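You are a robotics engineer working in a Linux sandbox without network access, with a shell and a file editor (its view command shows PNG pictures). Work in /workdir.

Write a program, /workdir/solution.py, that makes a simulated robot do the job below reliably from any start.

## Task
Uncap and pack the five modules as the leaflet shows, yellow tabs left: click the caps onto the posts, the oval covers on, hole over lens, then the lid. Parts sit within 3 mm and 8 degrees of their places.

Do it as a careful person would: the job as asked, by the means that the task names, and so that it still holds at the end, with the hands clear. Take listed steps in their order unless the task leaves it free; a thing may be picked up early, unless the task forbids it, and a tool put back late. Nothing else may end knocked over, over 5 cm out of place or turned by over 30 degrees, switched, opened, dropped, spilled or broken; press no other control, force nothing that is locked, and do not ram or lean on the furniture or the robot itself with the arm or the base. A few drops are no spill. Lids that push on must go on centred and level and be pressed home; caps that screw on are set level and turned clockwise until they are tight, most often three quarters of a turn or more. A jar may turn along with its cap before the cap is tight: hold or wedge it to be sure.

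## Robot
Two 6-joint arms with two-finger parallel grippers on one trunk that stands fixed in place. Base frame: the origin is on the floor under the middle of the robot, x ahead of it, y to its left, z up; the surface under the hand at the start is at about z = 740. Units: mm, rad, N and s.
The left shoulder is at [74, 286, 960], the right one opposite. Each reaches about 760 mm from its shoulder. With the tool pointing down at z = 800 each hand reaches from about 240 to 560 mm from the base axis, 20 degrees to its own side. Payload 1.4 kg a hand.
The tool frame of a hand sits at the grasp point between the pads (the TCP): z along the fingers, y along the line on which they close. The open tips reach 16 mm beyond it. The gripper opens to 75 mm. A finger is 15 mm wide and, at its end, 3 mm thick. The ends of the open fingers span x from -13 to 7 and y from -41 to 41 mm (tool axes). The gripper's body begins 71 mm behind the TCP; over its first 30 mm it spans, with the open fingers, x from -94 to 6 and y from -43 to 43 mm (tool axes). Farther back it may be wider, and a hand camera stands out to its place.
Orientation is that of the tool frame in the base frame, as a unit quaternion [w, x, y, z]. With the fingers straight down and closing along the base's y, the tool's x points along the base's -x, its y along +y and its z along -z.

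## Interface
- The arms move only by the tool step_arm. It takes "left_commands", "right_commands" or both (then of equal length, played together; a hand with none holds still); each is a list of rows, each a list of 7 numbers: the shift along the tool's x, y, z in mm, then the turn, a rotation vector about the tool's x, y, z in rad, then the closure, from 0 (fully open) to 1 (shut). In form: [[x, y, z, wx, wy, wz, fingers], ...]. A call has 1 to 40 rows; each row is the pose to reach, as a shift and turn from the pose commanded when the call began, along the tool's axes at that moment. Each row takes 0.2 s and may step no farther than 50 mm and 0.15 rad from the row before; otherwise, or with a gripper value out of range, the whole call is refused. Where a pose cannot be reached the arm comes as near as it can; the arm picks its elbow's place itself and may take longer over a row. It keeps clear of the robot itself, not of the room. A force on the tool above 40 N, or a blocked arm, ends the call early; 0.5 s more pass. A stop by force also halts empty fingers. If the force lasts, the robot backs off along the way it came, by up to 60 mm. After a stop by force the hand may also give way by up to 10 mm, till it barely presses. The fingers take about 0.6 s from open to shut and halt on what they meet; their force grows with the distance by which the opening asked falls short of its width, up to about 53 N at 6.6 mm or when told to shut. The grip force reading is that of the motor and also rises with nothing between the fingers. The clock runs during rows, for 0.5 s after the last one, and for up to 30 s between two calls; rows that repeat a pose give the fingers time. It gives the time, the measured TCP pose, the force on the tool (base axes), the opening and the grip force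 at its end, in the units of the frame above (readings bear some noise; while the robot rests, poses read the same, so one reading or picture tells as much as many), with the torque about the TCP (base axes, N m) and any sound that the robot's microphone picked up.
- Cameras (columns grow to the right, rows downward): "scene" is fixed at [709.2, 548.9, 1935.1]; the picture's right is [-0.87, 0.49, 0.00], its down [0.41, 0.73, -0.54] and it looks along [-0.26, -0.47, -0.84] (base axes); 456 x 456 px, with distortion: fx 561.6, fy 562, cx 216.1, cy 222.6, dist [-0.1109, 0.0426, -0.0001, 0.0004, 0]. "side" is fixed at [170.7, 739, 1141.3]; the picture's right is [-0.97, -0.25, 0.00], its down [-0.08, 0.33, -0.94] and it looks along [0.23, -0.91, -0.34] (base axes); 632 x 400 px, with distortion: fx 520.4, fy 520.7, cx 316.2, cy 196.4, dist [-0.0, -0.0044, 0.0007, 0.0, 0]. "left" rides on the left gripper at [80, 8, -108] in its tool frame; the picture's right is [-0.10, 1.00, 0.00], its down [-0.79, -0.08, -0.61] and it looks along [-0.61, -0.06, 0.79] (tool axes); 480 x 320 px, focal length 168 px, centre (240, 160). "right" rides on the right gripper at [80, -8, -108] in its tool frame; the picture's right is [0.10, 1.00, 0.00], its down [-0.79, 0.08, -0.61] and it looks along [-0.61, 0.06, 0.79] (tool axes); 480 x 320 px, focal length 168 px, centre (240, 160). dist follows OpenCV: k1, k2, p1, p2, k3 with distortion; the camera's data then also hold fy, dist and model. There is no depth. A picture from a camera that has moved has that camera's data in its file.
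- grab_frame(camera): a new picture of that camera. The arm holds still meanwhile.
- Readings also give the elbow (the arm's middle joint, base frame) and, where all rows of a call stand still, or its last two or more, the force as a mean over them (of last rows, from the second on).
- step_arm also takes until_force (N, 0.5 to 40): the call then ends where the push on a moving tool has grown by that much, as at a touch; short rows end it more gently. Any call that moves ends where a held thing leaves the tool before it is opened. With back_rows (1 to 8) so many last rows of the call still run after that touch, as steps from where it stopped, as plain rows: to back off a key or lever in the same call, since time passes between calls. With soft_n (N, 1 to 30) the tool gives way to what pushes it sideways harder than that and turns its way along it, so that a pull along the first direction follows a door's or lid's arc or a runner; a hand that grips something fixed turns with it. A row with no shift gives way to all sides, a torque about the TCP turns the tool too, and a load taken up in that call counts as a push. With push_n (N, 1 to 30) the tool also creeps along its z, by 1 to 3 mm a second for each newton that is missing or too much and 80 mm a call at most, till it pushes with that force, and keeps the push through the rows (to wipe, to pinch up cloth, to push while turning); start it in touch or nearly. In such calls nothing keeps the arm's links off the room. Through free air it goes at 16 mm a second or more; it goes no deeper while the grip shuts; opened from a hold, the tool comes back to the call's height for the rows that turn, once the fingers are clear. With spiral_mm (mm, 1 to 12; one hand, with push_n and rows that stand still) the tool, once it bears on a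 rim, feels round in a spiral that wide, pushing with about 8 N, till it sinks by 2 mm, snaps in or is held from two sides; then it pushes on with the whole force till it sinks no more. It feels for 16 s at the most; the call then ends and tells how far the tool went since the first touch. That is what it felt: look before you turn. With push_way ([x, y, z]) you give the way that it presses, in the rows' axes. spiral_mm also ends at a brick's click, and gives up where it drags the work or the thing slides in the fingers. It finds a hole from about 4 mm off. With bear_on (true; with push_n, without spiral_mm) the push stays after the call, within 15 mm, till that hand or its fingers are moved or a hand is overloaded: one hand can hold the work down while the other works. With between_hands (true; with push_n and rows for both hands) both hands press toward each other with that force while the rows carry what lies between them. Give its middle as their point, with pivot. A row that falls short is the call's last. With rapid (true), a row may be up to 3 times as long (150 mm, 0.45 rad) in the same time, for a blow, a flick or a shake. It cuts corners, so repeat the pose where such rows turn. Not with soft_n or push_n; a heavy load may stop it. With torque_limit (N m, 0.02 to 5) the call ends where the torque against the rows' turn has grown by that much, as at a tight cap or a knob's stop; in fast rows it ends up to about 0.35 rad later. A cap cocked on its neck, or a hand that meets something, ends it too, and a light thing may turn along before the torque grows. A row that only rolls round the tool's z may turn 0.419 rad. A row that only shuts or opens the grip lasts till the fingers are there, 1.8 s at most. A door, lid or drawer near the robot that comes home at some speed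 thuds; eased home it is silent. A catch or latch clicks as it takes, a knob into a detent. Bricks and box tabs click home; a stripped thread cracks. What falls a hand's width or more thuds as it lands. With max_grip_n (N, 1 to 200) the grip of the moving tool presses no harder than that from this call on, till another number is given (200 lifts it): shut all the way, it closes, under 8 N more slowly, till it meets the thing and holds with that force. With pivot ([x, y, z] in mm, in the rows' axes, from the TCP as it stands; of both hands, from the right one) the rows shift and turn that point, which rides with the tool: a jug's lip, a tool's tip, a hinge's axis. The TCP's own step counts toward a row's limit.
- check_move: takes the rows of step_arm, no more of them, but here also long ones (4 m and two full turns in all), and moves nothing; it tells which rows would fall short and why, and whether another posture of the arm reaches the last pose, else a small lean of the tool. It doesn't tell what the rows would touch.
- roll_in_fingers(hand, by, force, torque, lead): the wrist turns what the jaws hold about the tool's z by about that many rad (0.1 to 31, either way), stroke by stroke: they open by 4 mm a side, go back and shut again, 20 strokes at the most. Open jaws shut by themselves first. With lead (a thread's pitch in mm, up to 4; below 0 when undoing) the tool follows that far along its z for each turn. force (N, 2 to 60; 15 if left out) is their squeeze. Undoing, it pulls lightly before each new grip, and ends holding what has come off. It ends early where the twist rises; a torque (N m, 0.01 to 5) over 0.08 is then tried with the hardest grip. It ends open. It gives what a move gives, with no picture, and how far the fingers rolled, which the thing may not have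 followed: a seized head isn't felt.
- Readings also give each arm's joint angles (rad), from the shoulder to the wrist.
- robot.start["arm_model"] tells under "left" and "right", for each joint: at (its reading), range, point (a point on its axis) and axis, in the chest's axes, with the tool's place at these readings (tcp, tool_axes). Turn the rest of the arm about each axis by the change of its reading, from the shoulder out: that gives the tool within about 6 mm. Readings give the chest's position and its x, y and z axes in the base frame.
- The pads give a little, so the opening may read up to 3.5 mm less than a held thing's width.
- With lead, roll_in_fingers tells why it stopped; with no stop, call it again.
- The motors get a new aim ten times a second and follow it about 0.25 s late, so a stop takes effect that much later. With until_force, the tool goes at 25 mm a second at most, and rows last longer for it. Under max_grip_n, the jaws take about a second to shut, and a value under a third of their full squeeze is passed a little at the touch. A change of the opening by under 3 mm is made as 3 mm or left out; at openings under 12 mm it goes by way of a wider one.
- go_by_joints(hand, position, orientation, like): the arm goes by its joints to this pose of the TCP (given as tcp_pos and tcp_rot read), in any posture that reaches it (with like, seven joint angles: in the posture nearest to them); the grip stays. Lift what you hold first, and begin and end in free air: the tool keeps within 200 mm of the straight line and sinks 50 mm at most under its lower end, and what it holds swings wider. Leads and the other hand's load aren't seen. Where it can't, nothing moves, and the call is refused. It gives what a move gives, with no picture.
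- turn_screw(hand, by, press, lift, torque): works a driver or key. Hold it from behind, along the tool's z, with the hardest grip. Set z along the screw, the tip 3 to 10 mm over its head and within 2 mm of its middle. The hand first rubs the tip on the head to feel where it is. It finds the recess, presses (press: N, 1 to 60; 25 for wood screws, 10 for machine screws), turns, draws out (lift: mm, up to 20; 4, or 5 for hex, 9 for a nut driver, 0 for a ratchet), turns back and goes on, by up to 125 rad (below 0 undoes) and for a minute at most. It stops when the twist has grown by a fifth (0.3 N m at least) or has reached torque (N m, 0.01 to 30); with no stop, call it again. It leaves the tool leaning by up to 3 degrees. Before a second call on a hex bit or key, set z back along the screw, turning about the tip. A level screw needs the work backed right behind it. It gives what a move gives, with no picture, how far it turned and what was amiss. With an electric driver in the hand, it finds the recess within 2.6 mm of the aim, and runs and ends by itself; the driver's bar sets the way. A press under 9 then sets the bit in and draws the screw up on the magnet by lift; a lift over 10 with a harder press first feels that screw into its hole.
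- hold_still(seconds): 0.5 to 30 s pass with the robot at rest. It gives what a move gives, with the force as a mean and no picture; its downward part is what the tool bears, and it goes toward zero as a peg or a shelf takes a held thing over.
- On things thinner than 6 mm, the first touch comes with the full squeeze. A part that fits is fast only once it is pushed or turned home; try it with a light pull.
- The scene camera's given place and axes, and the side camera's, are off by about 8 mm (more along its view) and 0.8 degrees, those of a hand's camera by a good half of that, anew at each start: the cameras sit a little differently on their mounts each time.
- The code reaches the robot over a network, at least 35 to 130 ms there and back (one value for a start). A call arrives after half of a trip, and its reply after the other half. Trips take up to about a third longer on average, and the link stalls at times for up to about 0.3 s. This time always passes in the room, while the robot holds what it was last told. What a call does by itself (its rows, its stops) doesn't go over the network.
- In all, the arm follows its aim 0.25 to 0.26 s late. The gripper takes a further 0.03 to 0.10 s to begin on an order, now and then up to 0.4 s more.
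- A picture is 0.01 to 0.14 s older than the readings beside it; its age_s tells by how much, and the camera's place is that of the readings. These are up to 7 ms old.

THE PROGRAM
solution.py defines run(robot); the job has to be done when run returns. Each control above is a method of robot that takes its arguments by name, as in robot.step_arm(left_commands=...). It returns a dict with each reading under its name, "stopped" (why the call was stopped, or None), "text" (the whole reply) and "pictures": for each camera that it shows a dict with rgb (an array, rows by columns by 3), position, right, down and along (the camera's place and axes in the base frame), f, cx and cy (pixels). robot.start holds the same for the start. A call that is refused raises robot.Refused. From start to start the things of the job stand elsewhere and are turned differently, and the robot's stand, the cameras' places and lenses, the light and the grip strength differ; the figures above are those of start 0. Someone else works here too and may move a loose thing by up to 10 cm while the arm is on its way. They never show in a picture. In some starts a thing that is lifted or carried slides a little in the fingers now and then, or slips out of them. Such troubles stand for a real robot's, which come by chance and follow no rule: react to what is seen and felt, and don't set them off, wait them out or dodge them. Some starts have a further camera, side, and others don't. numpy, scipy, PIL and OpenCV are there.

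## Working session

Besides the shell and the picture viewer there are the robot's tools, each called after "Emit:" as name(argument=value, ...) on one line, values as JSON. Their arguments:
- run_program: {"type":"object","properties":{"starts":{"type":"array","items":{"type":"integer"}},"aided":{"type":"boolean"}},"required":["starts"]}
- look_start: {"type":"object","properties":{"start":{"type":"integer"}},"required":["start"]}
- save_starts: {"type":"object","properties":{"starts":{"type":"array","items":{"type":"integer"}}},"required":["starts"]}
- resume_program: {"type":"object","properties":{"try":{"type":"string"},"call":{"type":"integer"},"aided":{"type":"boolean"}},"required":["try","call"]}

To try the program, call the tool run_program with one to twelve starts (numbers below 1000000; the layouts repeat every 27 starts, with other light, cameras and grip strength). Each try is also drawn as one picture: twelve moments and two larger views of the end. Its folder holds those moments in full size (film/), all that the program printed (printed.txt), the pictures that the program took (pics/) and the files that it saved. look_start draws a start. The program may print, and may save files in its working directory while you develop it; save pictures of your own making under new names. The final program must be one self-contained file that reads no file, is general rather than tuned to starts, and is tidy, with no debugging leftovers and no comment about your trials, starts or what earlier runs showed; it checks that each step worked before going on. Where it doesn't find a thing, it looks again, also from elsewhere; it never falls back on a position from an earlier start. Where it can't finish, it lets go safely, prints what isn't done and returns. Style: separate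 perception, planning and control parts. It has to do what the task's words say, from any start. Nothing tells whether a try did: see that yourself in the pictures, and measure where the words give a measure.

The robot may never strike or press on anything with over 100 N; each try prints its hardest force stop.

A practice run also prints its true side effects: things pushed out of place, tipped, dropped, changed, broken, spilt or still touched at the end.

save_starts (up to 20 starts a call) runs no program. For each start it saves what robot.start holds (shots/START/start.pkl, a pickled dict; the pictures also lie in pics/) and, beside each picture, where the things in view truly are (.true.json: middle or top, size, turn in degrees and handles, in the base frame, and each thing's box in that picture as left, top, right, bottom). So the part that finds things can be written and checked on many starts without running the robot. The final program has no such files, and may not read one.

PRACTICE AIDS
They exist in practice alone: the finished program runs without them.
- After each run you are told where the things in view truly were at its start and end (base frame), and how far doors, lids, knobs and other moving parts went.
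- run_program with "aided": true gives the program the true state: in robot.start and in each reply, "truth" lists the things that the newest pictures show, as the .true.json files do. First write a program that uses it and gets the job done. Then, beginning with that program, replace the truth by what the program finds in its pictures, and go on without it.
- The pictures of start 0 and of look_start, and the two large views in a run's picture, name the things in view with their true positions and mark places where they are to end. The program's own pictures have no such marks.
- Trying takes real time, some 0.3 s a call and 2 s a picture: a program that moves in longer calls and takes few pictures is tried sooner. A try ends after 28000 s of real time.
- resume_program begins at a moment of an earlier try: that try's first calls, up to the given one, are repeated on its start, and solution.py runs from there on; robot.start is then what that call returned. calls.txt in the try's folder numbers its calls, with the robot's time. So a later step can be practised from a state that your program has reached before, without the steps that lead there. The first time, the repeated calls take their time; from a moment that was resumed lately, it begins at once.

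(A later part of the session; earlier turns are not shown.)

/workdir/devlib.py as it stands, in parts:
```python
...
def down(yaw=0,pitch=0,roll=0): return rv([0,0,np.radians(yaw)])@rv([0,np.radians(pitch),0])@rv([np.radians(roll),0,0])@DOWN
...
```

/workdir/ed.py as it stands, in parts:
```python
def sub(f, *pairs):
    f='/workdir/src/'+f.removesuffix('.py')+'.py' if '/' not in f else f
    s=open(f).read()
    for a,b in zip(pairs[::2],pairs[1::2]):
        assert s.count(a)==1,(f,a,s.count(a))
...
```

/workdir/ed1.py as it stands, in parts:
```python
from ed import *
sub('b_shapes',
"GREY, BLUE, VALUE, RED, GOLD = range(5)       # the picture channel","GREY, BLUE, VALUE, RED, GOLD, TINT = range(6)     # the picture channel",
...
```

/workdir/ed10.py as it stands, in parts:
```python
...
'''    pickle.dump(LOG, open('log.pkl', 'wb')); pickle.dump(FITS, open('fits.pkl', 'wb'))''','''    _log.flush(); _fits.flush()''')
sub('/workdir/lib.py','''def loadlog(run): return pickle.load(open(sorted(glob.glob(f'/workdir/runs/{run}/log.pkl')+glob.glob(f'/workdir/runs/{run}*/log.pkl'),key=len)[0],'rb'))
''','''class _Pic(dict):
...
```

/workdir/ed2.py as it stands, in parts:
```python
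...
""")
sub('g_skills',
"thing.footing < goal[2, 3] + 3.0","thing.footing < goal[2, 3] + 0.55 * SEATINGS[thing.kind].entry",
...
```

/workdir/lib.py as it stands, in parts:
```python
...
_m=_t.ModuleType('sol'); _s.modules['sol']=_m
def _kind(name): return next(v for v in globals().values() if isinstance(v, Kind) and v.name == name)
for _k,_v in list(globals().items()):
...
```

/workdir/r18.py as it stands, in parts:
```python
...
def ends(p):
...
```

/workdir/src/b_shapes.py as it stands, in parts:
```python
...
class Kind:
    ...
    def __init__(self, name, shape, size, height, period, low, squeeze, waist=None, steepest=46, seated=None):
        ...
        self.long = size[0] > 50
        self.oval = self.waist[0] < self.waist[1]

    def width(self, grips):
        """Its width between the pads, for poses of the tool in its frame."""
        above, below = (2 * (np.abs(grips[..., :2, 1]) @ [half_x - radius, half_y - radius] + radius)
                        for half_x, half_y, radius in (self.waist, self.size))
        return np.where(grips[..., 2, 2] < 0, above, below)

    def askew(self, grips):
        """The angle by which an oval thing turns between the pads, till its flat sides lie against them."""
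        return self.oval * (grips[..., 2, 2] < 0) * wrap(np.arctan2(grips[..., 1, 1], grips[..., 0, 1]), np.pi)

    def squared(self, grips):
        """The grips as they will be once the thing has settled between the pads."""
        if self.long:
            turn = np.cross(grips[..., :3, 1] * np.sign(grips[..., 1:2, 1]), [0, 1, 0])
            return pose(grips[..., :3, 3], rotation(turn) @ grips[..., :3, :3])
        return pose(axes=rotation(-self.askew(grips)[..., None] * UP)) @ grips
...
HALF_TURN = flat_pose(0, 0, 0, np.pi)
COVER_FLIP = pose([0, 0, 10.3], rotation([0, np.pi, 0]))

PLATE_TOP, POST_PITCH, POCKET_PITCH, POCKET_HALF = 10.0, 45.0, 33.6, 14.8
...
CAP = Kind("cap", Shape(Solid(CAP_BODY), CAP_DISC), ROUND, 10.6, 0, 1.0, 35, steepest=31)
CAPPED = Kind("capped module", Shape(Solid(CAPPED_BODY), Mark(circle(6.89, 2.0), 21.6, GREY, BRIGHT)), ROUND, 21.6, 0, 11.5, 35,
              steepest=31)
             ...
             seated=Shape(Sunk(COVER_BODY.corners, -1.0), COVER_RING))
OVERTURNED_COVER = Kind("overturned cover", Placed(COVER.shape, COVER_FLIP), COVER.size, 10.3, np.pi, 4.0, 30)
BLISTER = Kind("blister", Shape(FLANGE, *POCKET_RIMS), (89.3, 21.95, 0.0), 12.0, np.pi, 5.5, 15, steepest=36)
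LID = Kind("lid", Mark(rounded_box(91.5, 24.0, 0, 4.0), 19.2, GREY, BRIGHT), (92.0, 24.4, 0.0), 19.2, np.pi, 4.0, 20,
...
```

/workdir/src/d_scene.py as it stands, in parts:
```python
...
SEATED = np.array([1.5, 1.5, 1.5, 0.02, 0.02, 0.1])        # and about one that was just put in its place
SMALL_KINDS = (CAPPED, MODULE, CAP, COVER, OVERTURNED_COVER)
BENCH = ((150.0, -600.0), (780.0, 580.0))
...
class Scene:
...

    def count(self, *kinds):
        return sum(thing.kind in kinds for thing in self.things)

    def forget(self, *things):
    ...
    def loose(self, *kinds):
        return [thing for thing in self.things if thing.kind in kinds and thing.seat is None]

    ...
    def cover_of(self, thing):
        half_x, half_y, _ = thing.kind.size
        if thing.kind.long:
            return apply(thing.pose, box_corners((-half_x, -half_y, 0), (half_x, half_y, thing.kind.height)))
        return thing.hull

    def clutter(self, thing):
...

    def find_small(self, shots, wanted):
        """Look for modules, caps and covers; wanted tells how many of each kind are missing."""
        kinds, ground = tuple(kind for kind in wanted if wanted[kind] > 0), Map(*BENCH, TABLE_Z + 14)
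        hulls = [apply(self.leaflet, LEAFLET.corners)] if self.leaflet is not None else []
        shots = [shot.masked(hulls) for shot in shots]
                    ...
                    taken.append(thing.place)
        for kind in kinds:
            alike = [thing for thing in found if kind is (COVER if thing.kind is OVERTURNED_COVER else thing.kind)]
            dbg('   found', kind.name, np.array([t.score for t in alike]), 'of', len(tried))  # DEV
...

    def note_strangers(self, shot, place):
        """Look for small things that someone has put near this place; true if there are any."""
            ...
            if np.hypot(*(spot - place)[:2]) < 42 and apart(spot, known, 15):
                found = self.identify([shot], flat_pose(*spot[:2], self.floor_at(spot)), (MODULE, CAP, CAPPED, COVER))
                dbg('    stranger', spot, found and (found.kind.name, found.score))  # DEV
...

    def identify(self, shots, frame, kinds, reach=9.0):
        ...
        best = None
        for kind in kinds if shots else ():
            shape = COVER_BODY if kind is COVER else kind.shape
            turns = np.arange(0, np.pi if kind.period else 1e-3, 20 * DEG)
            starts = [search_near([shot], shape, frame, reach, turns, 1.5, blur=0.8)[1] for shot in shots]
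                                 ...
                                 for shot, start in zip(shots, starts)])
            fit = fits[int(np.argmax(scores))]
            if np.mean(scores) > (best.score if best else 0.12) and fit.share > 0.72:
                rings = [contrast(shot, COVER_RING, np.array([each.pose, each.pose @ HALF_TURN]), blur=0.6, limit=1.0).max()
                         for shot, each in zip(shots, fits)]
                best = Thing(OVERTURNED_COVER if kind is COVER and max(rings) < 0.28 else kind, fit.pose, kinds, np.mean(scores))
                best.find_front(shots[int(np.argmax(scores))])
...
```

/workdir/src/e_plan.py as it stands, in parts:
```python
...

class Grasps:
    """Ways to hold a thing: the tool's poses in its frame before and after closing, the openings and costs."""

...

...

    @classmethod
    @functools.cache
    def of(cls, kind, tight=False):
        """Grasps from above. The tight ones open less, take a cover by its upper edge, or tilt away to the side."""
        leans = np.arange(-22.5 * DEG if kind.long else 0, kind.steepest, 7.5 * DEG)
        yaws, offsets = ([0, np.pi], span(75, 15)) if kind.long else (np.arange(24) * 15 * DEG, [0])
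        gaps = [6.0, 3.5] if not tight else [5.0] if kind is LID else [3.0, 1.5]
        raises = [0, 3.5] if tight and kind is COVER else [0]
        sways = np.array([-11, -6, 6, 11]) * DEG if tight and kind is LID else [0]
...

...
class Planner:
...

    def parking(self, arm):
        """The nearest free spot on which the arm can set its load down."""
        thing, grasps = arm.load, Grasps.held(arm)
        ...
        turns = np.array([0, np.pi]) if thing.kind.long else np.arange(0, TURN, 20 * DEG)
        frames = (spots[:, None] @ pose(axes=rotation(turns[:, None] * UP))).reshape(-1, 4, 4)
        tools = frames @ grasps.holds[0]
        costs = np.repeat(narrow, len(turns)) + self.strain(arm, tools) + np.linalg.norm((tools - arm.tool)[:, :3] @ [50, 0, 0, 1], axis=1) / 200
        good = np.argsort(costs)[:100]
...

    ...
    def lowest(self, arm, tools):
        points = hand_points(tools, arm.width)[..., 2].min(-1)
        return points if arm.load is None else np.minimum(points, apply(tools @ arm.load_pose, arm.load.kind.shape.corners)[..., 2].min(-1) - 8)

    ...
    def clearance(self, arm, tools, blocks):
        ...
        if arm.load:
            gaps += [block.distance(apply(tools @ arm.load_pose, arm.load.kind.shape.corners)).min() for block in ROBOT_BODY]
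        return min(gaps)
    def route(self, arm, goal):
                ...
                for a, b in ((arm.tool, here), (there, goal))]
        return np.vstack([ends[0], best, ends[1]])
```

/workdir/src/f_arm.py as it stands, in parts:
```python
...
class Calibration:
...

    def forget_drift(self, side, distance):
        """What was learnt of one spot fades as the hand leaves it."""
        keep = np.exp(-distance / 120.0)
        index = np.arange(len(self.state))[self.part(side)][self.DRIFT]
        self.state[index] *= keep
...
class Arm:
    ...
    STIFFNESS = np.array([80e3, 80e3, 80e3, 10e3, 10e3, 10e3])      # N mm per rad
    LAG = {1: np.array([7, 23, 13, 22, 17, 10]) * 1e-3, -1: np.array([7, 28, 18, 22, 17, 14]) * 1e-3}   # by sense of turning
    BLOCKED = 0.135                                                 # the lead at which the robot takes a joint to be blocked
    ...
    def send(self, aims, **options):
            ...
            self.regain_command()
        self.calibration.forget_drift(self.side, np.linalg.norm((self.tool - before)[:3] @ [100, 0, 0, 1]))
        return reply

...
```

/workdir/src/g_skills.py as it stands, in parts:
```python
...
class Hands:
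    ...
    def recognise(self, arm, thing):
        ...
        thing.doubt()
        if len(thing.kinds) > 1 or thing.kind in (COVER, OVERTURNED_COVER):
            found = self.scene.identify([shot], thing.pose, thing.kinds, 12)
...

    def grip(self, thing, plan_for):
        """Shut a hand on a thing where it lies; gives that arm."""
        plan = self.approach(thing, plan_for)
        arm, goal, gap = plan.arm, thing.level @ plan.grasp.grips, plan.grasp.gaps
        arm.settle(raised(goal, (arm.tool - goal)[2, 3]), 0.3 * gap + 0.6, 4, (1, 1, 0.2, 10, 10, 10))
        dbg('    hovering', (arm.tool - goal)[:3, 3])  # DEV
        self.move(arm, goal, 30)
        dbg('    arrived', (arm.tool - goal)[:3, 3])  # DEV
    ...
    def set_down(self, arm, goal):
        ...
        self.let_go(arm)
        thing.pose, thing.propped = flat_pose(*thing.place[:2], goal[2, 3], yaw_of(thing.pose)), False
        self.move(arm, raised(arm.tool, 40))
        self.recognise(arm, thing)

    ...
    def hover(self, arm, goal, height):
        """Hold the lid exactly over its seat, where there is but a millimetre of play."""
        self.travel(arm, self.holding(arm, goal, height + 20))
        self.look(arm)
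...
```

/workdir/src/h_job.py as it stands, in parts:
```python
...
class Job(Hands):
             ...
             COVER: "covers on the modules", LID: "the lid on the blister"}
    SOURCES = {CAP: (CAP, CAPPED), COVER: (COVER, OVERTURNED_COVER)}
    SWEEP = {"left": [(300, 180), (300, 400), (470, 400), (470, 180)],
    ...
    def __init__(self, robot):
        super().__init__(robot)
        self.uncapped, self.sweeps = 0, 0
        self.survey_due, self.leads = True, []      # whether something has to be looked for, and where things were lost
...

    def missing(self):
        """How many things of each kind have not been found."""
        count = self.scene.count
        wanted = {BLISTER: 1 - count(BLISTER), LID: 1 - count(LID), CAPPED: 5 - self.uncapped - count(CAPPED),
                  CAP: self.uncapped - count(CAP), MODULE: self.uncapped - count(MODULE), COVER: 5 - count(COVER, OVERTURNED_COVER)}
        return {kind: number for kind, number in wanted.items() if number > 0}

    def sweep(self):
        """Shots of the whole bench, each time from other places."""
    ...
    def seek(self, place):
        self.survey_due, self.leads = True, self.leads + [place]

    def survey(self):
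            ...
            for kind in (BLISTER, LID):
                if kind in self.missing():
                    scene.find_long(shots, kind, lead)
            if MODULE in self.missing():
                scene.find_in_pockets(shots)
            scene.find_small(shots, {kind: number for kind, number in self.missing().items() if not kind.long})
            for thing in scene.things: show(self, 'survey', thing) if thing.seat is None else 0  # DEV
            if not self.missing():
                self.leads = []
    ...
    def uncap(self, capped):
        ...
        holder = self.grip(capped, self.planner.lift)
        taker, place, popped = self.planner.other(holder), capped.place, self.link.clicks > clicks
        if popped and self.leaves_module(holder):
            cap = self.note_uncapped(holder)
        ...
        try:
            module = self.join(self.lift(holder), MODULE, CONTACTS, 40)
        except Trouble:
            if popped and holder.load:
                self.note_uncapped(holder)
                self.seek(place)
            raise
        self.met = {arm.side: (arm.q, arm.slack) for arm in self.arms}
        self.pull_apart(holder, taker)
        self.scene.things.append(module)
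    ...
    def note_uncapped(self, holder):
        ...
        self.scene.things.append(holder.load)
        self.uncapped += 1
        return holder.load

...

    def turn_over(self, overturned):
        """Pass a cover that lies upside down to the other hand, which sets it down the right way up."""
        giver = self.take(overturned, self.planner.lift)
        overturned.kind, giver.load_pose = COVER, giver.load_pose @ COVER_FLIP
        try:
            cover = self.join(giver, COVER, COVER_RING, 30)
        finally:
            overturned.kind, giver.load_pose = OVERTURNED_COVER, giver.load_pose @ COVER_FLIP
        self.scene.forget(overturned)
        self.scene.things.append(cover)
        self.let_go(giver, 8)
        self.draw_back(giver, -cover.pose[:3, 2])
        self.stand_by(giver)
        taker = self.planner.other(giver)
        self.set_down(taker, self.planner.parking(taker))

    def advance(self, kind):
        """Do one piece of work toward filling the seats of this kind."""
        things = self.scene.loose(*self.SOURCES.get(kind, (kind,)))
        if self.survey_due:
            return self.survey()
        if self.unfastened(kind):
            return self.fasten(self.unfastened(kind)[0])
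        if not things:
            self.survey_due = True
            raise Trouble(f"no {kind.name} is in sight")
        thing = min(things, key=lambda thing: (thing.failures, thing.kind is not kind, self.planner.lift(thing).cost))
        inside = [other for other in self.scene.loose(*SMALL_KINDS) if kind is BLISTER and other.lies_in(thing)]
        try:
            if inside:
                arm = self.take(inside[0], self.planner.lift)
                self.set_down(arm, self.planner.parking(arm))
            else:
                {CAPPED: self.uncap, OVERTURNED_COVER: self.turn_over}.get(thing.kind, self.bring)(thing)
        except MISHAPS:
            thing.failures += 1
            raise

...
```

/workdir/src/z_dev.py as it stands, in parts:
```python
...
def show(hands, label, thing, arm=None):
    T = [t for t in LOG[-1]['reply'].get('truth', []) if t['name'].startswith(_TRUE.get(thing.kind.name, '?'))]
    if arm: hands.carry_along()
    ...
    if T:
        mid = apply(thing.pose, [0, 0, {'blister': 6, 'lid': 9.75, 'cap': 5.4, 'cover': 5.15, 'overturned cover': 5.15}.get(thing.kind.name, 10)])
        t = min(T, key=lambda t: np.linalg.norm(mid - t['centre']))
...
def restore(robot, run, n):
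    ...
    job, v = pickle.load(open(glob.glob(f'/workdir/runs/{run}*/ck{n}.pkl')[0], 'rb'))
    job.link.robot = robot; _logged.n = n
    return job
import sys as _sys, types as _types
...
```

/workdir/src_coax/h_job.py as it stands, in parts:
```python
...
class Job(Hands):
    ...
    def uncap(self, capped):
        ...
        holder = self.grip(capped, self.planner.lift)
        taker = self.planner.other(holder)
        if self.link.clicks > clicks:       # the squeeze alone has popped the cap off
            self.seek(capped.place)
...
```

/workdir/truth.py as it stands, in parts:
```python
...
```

```bash
cd /workdir && cp -r src src_bak8 && cat > p_edit.py <<'E'
from ed import *
# ---- shapes
sub('b_shapes','''        self.oval = self.waist[0] < self.waist[1]
''','''        self.oval = self.waist[0] < self.waist[1]
        self.corners = box_corners((-size[0], -size[1], 0), (size[0], size[1], height))
        self.upright, self.rest = self, np.eye(4)       # what it is when it stands, and the pose of that in its own frame
        self.postures = [self]

    def fallen(self, how, angle, pivot, low, squeeze=15):
        """The same thing, tipped over about its y axis; it is gripped round the point of its axis at the pivot's height."""
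        rest = pose(axes=rotation([0, angle * DEG, 0])) @ pose(-pivot * UP)
        rest = raised(rest, -apply(rest, self.shape.corners)[:, 2].min())
        shape = Placed(self.shape, rest)
        *half, height = np.abs(shape.corners).max(0)
        size, period = (self.size, np.pi * (self.size[0] < self.size[1])) if angle == 180 else ((*half, 0.0), TURN)
        kind = Kind(f"{how} {self.name}", shape, size, height, period, low, squeeze)
        kind.upright, kind.rest, kind.postures = self, rest, self.postures
        self.postures.append(kind)
        return kind
''','''COVER_FLIP = pose([0, 0, 10.3], rotation([0, np.pi, 0]))
''','',
'''OVERTURNED_COVER = Kind("overturned cover", Placed(COVER.shape, COVER_FLIP), COVER.size, 10.3, np.pi, 4.0, 30)
''','''OVERTURNED_CAP, OVERTURNED_COVER = CAP.fallen("overturned", 180, 0, 4.0, 20), COVER.fallen("overturned", 180, 0, 4.0, 30)
TOPPLED = (CAP.fallen("lying", 90, 4, 5.0), COVER.fallen("lying", 90, 5, 2.5), CAPPED.fallen("lying", 90, 6, 5.0),
           MODULE.fallen("lying", 105, 5, 5.0), CAPPED.fallen("overturned", 180, 0, 12.0), MODULE.fallen("overturned", 180, 0, 11.0))
''','21.6, 0, 11.5, 35,','21.6, 0, 12.5, 35,')
# ---- scene
sub('d_scene','SMALL_KINDS = (CAPPED, MODULE, CAP, COVER, OVERTURNED_COVER)','SMALL_KINDS = (CAPPED, MODULE, CAP, COVER)',
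'''    def count(self, *kinds):
        return sum(thing.kind in kinds for thing in self.things)
''','''    def missing(self):
        """The kinds of which not all have been found."""
        count = collections.Counter(thing.kind.upright for thing in self.things)
        caps, modules = 5 - count[CAPPED] - count[CAP], 5 - count[CAPPED] - count[MODULE]
        wanted = {BLISTER: 1 - count[BLISTER], LID: 1 - count[LID], CAPPED: min(caps, modules), CAP: caps, MODULE: modules,
                  COVER: 5 - count[COVER]}
        return [kind for kind, number in wanted.items() if number > 0]
''','''if thing.kind in kinds and thing.seat is None]''','''if thing.kind.upright in kinds and thing.seat is None]''',
'''        half_x, half_y, _ = thing.kind.size
        if thing.kind.long:
            return apply(thing.pose, box_corners((-half_x, -half_y, 0), (half_x, half_y, thing.kind.height)))
        return thing.hull
''','''        return apply(thing.pose, thing.kind.corners) if thing.kind.long else thing.hull
''','''    def find_small(self, shots, wanted):
        """Look for modules, caps and covers; wanted tells how many of each kind are missing."""
        kinds, ground = tuple(kind for kind in wanted if wanted[kind] > 0), Map(*BENCH, TABLE_Z + 14)
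''','''    def find_small(self, shots, kinds):
        """Look for modules, caps and covers of these kinds, and take the clearest of them for the missing ones."""
        ground = Map(*BENCH, TABLE_Z + 14)
''')
cut('d_scene','        for kind in kinds:\n            alike','    def note_strangers','''        dbg('   found', [(t.kind.name, round(float(t.score), 2)) for t in found], 'of', len(tried))  # DEV
        for thing in sorted(found, key=lambda thing: -thing.score):
            if thing.kind.upright in self.missing():
                self.things.append(thing)

''')
sub('d_scene','self.floor_at(spot)), (MODULE, CAP, CAPPED, COVER))','self.floor_at(spot)), SMALL_KINDS)',
'''        for kind in kinds if shots else ():
''','''        for kind in (kind for kind in kinds if shots and kind is not OVERTURNED_COVER):
''','turns = np.arange(0, np.pi if kind.period else 1e-3, 20 * DEG)','turns = np.arange(0, (TURN if kind in TOPPLED else np.pi) if kind.period else 1e-3, 20 * DEG)',
'''            fit = fits[int(np.argmax(scores))]
            if np.mean(scores) > (best.score if best else 0.12) and fit.share > 0.72:''','''            fit, score = fits[int(np.argmax(scores))], np.mean(scores) * (1 if kind.upright is kind else 0.9)
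            if score > (best.score if best else 0.12) and fit.share > 0.72:''','fit.pose, kinds, np.mean(scores))','fit.pose, kinds, score)')
# ---- plan
sub('e_plan','apply(tools @ arm.load_pose, arm.load.kind.shape.corners)[..., 2].min(-1) - 8)','apply(tools @ arm.load_pose, arm.load.kind.corners)[..., 2].min(-1) - 8)',
'apply(tools @ arm.load_pose, arm.load.kind.shape.corners)).min() for','apply(tools @ arm.load_pose, arm.load.kind.corners)).min() for',
'return np.vstack([ends[0], best, ends[1]])','return np.vstack([ends[0], ends[0][-1:], best, best[-1:], ends[1]])',
'''class Grasps:
''','''def righting(grips):
    """The angle by which a toppled thing can be tipped back, till the hand or its camera comes too near the table."""
    return np.where(grips[..., 0, 0] < 0, 45, 26) * DEG - np.arcsin(grips[..., 0, 2])


class Grasps:
''','''        leans = np.arange(-22.5 * DEG if kind.long''','''        if kind in TOPPLED:
            return cls.across(kind, 4.0 if tight else 8.0)
        leans = np.arange(-22.5 * DEG if kind.long''','''    @classmethod
    def held(cls, arm):''','''    @classmethod
    def across(cls, kind, gap):
        """Grasps across a toppled thing; the farther it can then be tipped back, the better."""
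        grips = np.array([top_grasp(yaw, lean * DEG, kind.low) for yaw, lean in grid([0, np.pi], np.arange(-22.5, 46, 7.5))])
        return cls(kind, grips, np.full(len(grips), gap), 0.2 * (8 - gap) + 0.1 * np.maximum(65 - righting(grips) / DEG, 0))

    @classmethod
    def held(cls, arm):''','''    def parking(self, arm):
        """The nearest free spot on which the arm can set its load down."""''','''    def parking(self, arm, tipped=0.0):
        """The nearest free spot on which the arm can set its load down, level or tipped back by this angle."""''',
'''        frames = (spots[:, None] @ pose(axes=rotation(turns[:, None] * UP))).reshape(-1, 4, 4)
        tools = frames @ grasps.holds[0]
''','''        tilt = pose(axes=rotation([0, -tipped, 0]))
        tilt = raised(tilt, -apply(tilt, thing.kind.shape.corners)[:, 2].min()) if tipped else tilt
        frames = (spots[:, None] @ pose(axes=rotation(turns[:, None] * UP)) @ tilt).reshape(-1, 4, 4)
        tools = frames @ grasps.holds[0]
''')
# ---- arm
sub('f_arm','np.array([7, 23, 13, 22, 17, 10]) * 1e-3, -1: np.array([7, 28, 18, 22, 17, 14])','np.array([8, 23, 14, 22, 17, 12]) * 1e-3, -1: np.array([7, 30, 18, 22, 17, 15])',
'''        self.calibration.forget_drift(self.side, np.linalg.norm((self.tool - before)[:3] @ [100, 0, 0, 1]))
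''','''        keep = np.exp(-np.linalg.norm((self.tool - before)[:3] @ [100, 0, 0, 1]) / 120)    # what was learnt of one spot fades
        self.calibration.forget_drift(self.side, keep)
        self.lag = {sense: usual + keep * (self.lag[sense] - usual) for sense, usual in self.LAG.items()}
''','''    def forget_drift(self, side, distance):
        """What was learnt of one spot fades as the hand leaves it."""
        keep = np.exp(-distance / 120.0)
''','''    def forget_drift(self, side, keep):
''')
# ---- skills
sub('g_skills','self.travel(arm, self.holding(arm, goal, height + 20))','self.travel(arm, self.holding(arm, goal, height + 32))',
'''        if len(thing.kinds) > 1 or thing.kind in (COVER, OVERTURNED_COVER):''','''        if len(thing.kinds) > 1 or thing.kind.upright is COVER:''',
'''        arm, goal, gap = plan.arm, thing.level @ plan.grasp.grips, plan.grasp.gaps
''','''        arm, goal, gap = plan.arm, thing.level @ plan.grasp.grips, plan.grasp.gaps
        if thing.kind is CAPPED:    # the fingers must take the cap alone, or their squeeze may pop it off
            goal = raised(goal, self.feel_top(arm, thing, goal))
''','''    def grip(self, thing, plan_for):''','''    def feel_top(self, arm, thing, goal):
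        """Touch the thing's top with shut fingers; puts its height right, and gives the change."""
        opening, top = Arm.OPEN * (1 - arm.closure), thing.place[2] + thing.kind.height
        touching = raised(goal, top - apply(goal, TIP_CORNER)[2])
        self.move(arm, raised(touching, 8), 40)
        arm.settle(raised(touching, 8), 1.5, 3, (1, 1, 0.2, 10, 10, 10))
        arm.set_width(5)
        self.move(arm, raised(touching, -7), 20)
        change = float(np.clip(hand_points(arm.tool, arm.width)[:, 2].min() - top, -4, 4))
        dbg('    top %.1f' % (hand_points(arm.tool, arm.width)[:, 2].min() - top), (arm.tool - touching)[:3, 3], arm.force)  # DEV
        self.move(arm, raised(touching, change + 6), 40, 0)
        arm.set_width(opening)
        thing.pose = raised(thing.pose, change)
        return change

    def grip(self, thing, plan_for):''',
'''thing.pose, thing.propped = flat_pose(*thing.place[:2], goal[2, 3], yaw_of(thing.pose)), False
''','''thing.pose, thing.propped = flat_pose(*thing.place[:2], goal[2, 3], yaw_of(thing.pose)), False
        thing.kinds = (thing.kind.upright,) if thing.kind is OVERTURNED_COVER else (thing.kind,)
''')
# ---- job
cut('h_job','    def missing(self):','    def sweep(self):','')
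sub('h_job','COVER: (COVER, OVERTURNED_COVER)}','}','(CAP, CAPPED), }','(CAP, CAPPED)}','self.uncapped, self.sweeps = 0, 0','self.sweeps, self.disturbed = 0, False',
'''                if kind in self.missing():''','''                if kind in scene.missing():''',
'''            if MODULE in self.missing():''','''            if MODULE in scene.missing():''',
'''            scene.find_small(shots, {kind: number for kind, number in self.missing().items() if not kind.long})
''','''            kinds = [kind for kind in scene.missing() if kind in (SMALL_KINDS if self.disturbed else (CAPPED, COVER))]
            scene.find_small(shots, [posture for kind in kinds for posture in (kind.postures if self.disturbed else [kind])])
''','''            if not self.missing():''','''            if not scene.missing():''',
'self.survey_due, self.leads = True, self.leads + [place]','self.survey_due, self.disturbed, self.leads = True, True, self.leads + [place]',
'''        self.uncapped += 1
''','','''        taker, place, popped = self.planner.other(holder), capped.place, self.link.clicks > clicks
        if popped and self.leaves_module(holder):''','''        taker = self.planner.other(holder)
        if self.link.clicks > clicks and self.leaves_module(holder):''','''        try:
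            module = self.join(self.lift(holder), MODULE, CONTACTS, 40)
        except Trouble:
            if popped and holder.load:
                self.note_uncapped(holder)
                self.seek(place)
            raise
''','''        module = self.join(self.lift(holder), MODULE, CONTACTS, 40)
''','''            self.survey_due = True
            raise Trouble(f"no''','''            self.survey_due = self.disturbed = True
            raise Trouble(f"no''',
'''{CAPPED: self.uncap, OVERTURNED_COVER: self.turn_over}.get(thing.kind, self.bring)(thing)''','''self.handling(thing.kind)(thing)''',
'''            thing.failures += 1
''','''            thing.failures, thing.kinds = thing.failures + 1, thing.kind.postures
''')
cut('h_job','    def turn_over(self, overturned):','    def advance(self','''    def turn_over(self, overturned):
        """Pass a cap or a cover that lies upside down to the other hand, which sets it down the right way up."""
        giver, kind = self.take(overturned, self.planner.lift), overturned.kind
        overturned.kind, giver.load_pose = kind.upright, giver.load_pose @ kind.rest
        try:
            thing = self.join(giver, kind.upright, COVER_RING if kind.upright is COVER else CAP_DISC, 30)
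        finally:
            overturned.kind, giver.load_pose = kind, giver.load_pose @ inverse(kind.rest)
        self.scene.forget(overturned)
        self.scene.things.append(thing)
        self.let_go(giver, 8)
        self.draw_back(giver, -thing.pose[:3, 2])
        self.stand_by(giver)
        taker = self.planner.other(giver)
        self.set_down(taker, self.planner.parking(taker))

    def stand_up(self, thing):
        """Take a toppled thing, tip it back as far as the hand allows, and let it settle on its foot."""
        arm = self.grip(thing, self.planner.lift)
        self.move(arm, raised(arm.tool, 22), 50)
        goal = self.planner.parking(arm, righting(inverse(arm.load_pose)))
        self.travel(arm, self.holding(arm, goal, 25))
        self.feel_load(arm)
        self.move(arm, self.holding(arm, goal, -5), 20)
        self.let_go(arm, 8)
        self.move(arm, raised(arm.tool, 40))
        self.scene.forget(thing)
        self.seek(thing.place)

    def handling(self, kind):
        if kind.upright is not kind:
            return self.stand_up if kind in TOPPLED else self.turn_over
        return self.uncap if kind is CAPPED else self.bring

''')
sub('z_dev',"def _kind(name): return next(v for v in globals().values() if isinstance(v, Kind) and v.name == name)","def _kind(name): return next(p for v in list(globals().values()) if isinstance(v, Kind) for p in v.postures if p.name == name)",
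"_TRUE.get(thing.kind.name, '?')","_TRUE.get(thing.kind.upright.name, '?')",
"mid = apply(thing.pose, [0, 0, {'blister': 6, 'lid': 9.75, 'cap': 5.4, 'cover': 5.15, 'overturned cover': 5.15}.get(thing.kind.name, 10)])","mid = apply(thing.pose @ thing.kind.rest, [0, 0, {'blister': 6, 'lid': 9.75, 'cap': 5.4, 'cover': 5.15}.get(thing.kind.upright.name, 10)])",
"    job.link.robot = robot; _logged.n = n\n    return job, v","    job.link.robot = robot; _logged.n = n; job.__dict__.setdefault('disturbed', False)\n    return job, v")
sub('/workdir/lib.py',"def _kind(name): return next(v for v in globals().values() if isinstance(v, Kind) and v.name == name)","def _kind(name): return next(p for v in list(globals().values()) if isinstance(v, Kind) for p in v.postures if p.name == name)")
E
python p_edit.py && python -c "
from lib import *
for k in (*TOPPLED,OVERTURNED_CAP,OVERTURNED_COVER): print(k.name,np.round(k.size,1),round(k.height,1),round(k.period,2),k.rest[:3,3])
g=Grasps.of(TOPPLED[3]); print(g.costs, righting(g.grips)/DEG, g.openings)
"; grep -n "OVERTURNED_COVER\|\.count(\|uncapped" src/[a-y]*.py | cut -c1-170
```

```text
lying cap [ 6.6 12.3  0. ] 24.5 6.28 [-4.    0.   12.26]
lying cover [ 5.3 12.5  0. ] 17.1 6.28 [-5.    0.    8.55]
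lying capped module [15.6 12.7  0. ] 25.5 6.28 [-6.    0.   12.73]
lying module [16.  12.5  0. ] 26.1 6.28 [-4.83  0.   14.07]
overturned capped module [12.4 12.4 12.4] 21.6 0.0 [ 0.   0.  21.6]
overturned module [12.4 12.4 12.4] 19.8 0.0 [ 0.    0.   19.75]
overturned cap [12.4 12.4 12.4] 10.6 0.0 [ 0.   0.  10.6]
overturned cover [ 8.6 12.6  8.6] 10.3 3.14 [ 0.   0.  10.3]
[0.   0.5  1.25 2.   2.75 3.5  4.25 5.   5.75 6.5  6.15 5.4  4.65 3.9  3.15 2.4  1.65 0.9  0.15 0.  ] [67.5 60.  52.5 45.  37.5 30.  22.5 15.   7.5  0.   3.5 11.  18.5 26.  33.5 41.  48.5 56.  63.5 71. ] [40.95 40.95 40.95 40.95 40.95 40.95 40.95 40.95 40.95 40.95 40.95 40.95 40.95 40.95 40.95 40.95 40.95 40.95 40.95 40.95]
src/b_shapes.py:324:OVERTURNED_CAP, OVERTURNED_COVER = CAP.fallen("overturned", 180, 0, 4.0, 20), COVER.fallen("overturned", 180, 0, 4.0, 30)
src/d_scene.py:320:        for kind in (kind for kind in kinds if shots and kind is not OVERTURNED_COVER):
src/d_scene.py:330:                best = Thing(OVERTURNED_COVER if kind is COVER and max(rings) < 0.28 else kind, fit.pose, kinds, score)
src/g_skills.py:333:        thing.kinds = (thing.kind.upright,) if thing.kind is OVERTURNED_COVER else (thing.kind,)
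src/h_job.py:176:            cap = self.note_uncapped(holder)
src/h_job.py:183:        cap = self.note_uncapped(holder)
src/h_job.py:202:    def note_uncapped(self, holder):
```

```bash
cd /workdir && ls && wc -l src/*.py && cat mk.sh && cat e21.py && cat src/z_dev.py
```

```text
a1.py
a2.py
a3.py
ba.py
capped.pkl
ck.py
devlib.py
dips.pkl
dips.py
dv.sh
e1.py
e10.py
e11.py
e12.py
e13.py
e14.py
e15.py
e16.py
e17.py
e18.py
e2.py
e20.py
e21.py
e22.py
e23.py
e24.py
e25.py
e3.py
e4.py
e5.py
e6.py
e7.py
e8.py
e9.py
ed.py
ed1.py
ed10.py
ed11.py
ed2.py
ed3.py
ed4.py
ed5.py
ed6.py
ed7.py
ed8.py
ed9.py
edge.py
fric.pkl
fric2.pkl
g1.py
g2.py
gauge.pkl
grip.pkl
h1.py
h2.py
handback.pkl
ins.pkl
insp.pkl
jl.py
k1.py
k10.py
k2.pkl
k2.py
k3.py
k4.py
k5.py
k6.py
k7.pkl
k7.py
k8.py
k9.pkl
k9.py
lib.py
lid0.pkl
lidv.py
lp.py
m1.py
m10.py
m2.py
m3.py
m4.py
m5.py
m6.py
m7.py
m8.py
m9.py
mk.sh
mods.pkl
mont.py
nd.npy
nd.py
nd2.py
old
p1.py
p2.py
p3.pkl
p3.py
p_edit.py
p_tmp.py
pics
plate.pkl
plate2.pkl
plot.py
q1.py
q10.py
q11.py
q12.py
q13.py
q2.py
q3.py
q4.py
q5.py
q6.py
q7.py
q8.py
q9.py
r1.py
r10.py
r11.py
r12.py
r13.py
r14.py
r15.py
r16.py
r17.py
r18.py
r19.py
r2.py
r20.py
r3.py
r4.py
r5.py
r6.py
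r7.py
r8.py
r9.py
runs
s1.py
s2.py
s3.py
s4.py
s5.py
s6.py
s7.py
sh.sh
shots
solution.py
src
src_bak1
src_bak2
src_bak3
src_bak4
src_bak5
src_bak6
src_bak7
src_bak8
src_coax
start0
t.py
t1.py
t10.py
t11.py
t12.py
t2.py
t3.py
t4.py
t5.py
t6.py
t7.py
t8.py
t9.py
tr.py
truth.py
u1.py
u2.py
u3.py
u4.py
u5.py
u6.py
up.py
v
x_common.py
   202 src/a_geometry.py
   338 src/b_shapes.py
   386 src/c_vision.py
   332 src/d_scene.py
   454 src/e_plan.py
   339 src/f_arm.py
   588 src/g_skills.py
   337 src/h_job.py
    63 src/z_dev.py
  3039 total
#!/bin/bash
cat src/[a-y]_*.py src/z_dev.py "$@" > solution.py
import traceback, os
def only(job, kind, n=1):
    for _ in range(12):
        if not (job.free_seats(kind) or job.unfastened(kind)) or n == 0: return
        try: job.advance(kind); checkpoint(job)
        except Trouble as t: n -= 1; job.recover(t)
def guarded(f):
    try: f()
    except Exception: dbg(traceback.format_exc()); print('EXC', traceback.format_exc()[-200:])
    finally: save_log()
def run(robot):
    job = Job(robot); start = int(os.getcwd().split('start')[-1].split('_')[0])
    def body():
        job.prepare(); checkpoint(job)
        if 270 <= start < 540: only(job, BLISTER, 3); only(job, LID, 1)
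        else: job.work()
        job.finish(); print('calls', _logged.n, 'cpu %.0f' % time.process_time())
    guarded(body)


import pickle, time
np.set_printoptions(precision=2, suppress=True, linewidth=170)
import collections as _c
LOG = _c.deque(maxlen=1); _log = open('log.pks', 'wb'); _fits = open('fits.pks', 'wb')
def _packed(e):
    r = e['reply']
    if not r.get('pictures'): return e
    return {**e, 'reply': {**r, 'pictures': {k: {**p, 'rgb': cv2.imencode('.png', p['rgb'], [cv2.IMWRITE_PNG_COMPRESSION, 1])[1].tobytes()} for k, p in r['pictures'].items()}}}
_out = open('dev.txt', 'w')
def dbg(*a): print(*a, file=_out, flush=True)
_call = Link.call
def _logged(self, name, **k):
    r = _call(self, name, **k); _logged.n += 1
    LOG.append(dict(n=_logged.n, name=name, args=k, reply=r, arms={a.side: dict(tool=a.tool, mount=a.mount, q=a.q.copy(), aim=a.aim_q.copy(), width=a.width) for a in self.arms}, plate=self.arms[0].calibration.plate() if self.arms else None))
    pickle.dump(_packed(LOG[-1]), _log)
    extra = [l for l in r['text'].split('\n') if not l.startswith(('left_', 'right_', 'chest', 'time_s', 'taken', 'left joints', 'right joints', 'truth'))]
    if extra or r['stopped']: dbg('   #', _logged.n, name, r['stopped'], extra)
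    return r
_logged.n = 0
Link.call = _logged
_TRUE = {'blister': 'blister strip', 'cap': 'round transport', 'capped module': 'sample', 'module': 'sample', 'cover': 'oval', 'overturned cover': 'oval', 'lid': 'blister lid'}
def show(hands, label, thing, arm=None):
    T = [t for t in LOG[-1]['reply'].get('truth', []) if t['name'].startswith(_TRUE.get(thing.kind.upright.name, '?'))]
    if arm: hands.carry_along()
    text = ''
    if T:
        mid = apply(thing.pose @ thing.kind.rest, [0, 0, {'blister': 6, 'lid': 9.75, 'cap': 5.4, 'cover': 5.15}.get(thing.kind.upright.name, 10)])
        t = min(T, key=lambda t: np.linalg.norm(mid - t['centre']))
        text = 'err %s yaw %.1f' % ((mid - t['centre']).round(1), wrap(yaw_of(thing.pose) - t.get('yaw', 0) * DEG, thing.kind.period or 1e-9) / DEG)
    dbg('   ', _logged.n, label, thing.kind.name, thing.place.round(1), 'yaw %.0f' % (yaw_of(thing.pose) / DEG), text, 'front %.2f' % thing.front if thing.kind in (MODULE, COVER) else '')
def _kind(name): return next(p for v in list(globals().values()) if isinstance(v, Kind) for p in v.postures if p.name == name)
Kind.__reduce__ = lambda self: (_kind, (self.name,))
def checkpoint(job, **v):
    link = job.link; robot, link.robot = link.robot, None
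    pickle.dump((job, v), open('ck%d.pkl' % _logged.n, 'wb')); link.robot = robot; dbg('checkpoint', _logged.n, 'cpu %.0f' % time.process_time())
def restore(robot, run, n):
    import glob
    job, v = pickle.load(open(glob.glob(f'/workdir/runs/{run}*/ck{n}.pkl')[0], 'rb'))
    job.link.robot = robot; _logged.n = n
    return job
import sys as _sys, types as _types
_m = _types.ModuleType('sol'); _sys.modules['sol'] = _m
for _k, _v in list(globals().items()):
    if isinstance(_v, type) and _v.__module__ == __name__: _v.__module__ = 'sol'; setattr(_m, _k, _v)
_kind.__module__ = 'sol'; _m._kind = _kind
_fit = fit_shape
def fit_shape(shot, shape, start, spread, expected=None, *a, **k):
    f = _fit(shot, shape, start, spread, expected, *a, **k)
    if _sys._getframe(1).f_code.co_name not in ('identify', 'find_mount'):
        pickle.dump(dict(n=_logged.n, camera=shot.camera, hidden=np.packbits(shot.hidden), shape=shape, start=start, spread=spread, expected=expected, pose=f.pose, share=f.share, matched=f.matched, by=_sys._getframe(1).f_code.co_name), _fits)
    return f
def save_log():
    _log.flush(); _fits.flush()
def load_ck(robot, run, n):
    job, v = pickle.load(open(f'/workdir/runs/{run}/ck{n}.pkl', 'rb'))
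    job.link.robot = robot; _logged.n = n; job.__dict__.setdefault('disturbed', False)
    return job, v
def pair(near):
    T = LOG[-1]['reply'].get('truth', [])
    c, m = (min((t for t in T if t['name'].startswith(name)), key=lambda t: np.linalg.norm(t['centre'] - near), default=None) for name in ('oval', 'sample'))
    return '?' if not c or not m else 'true %s yaw %d %d tilt %s %s mod %s' % (np.subtract(c['centre'], m['centre']).astype(int), c['yaw'], m['yaw'], c['tilt'], m['tilt'], np.array(m['centre'], int))
```

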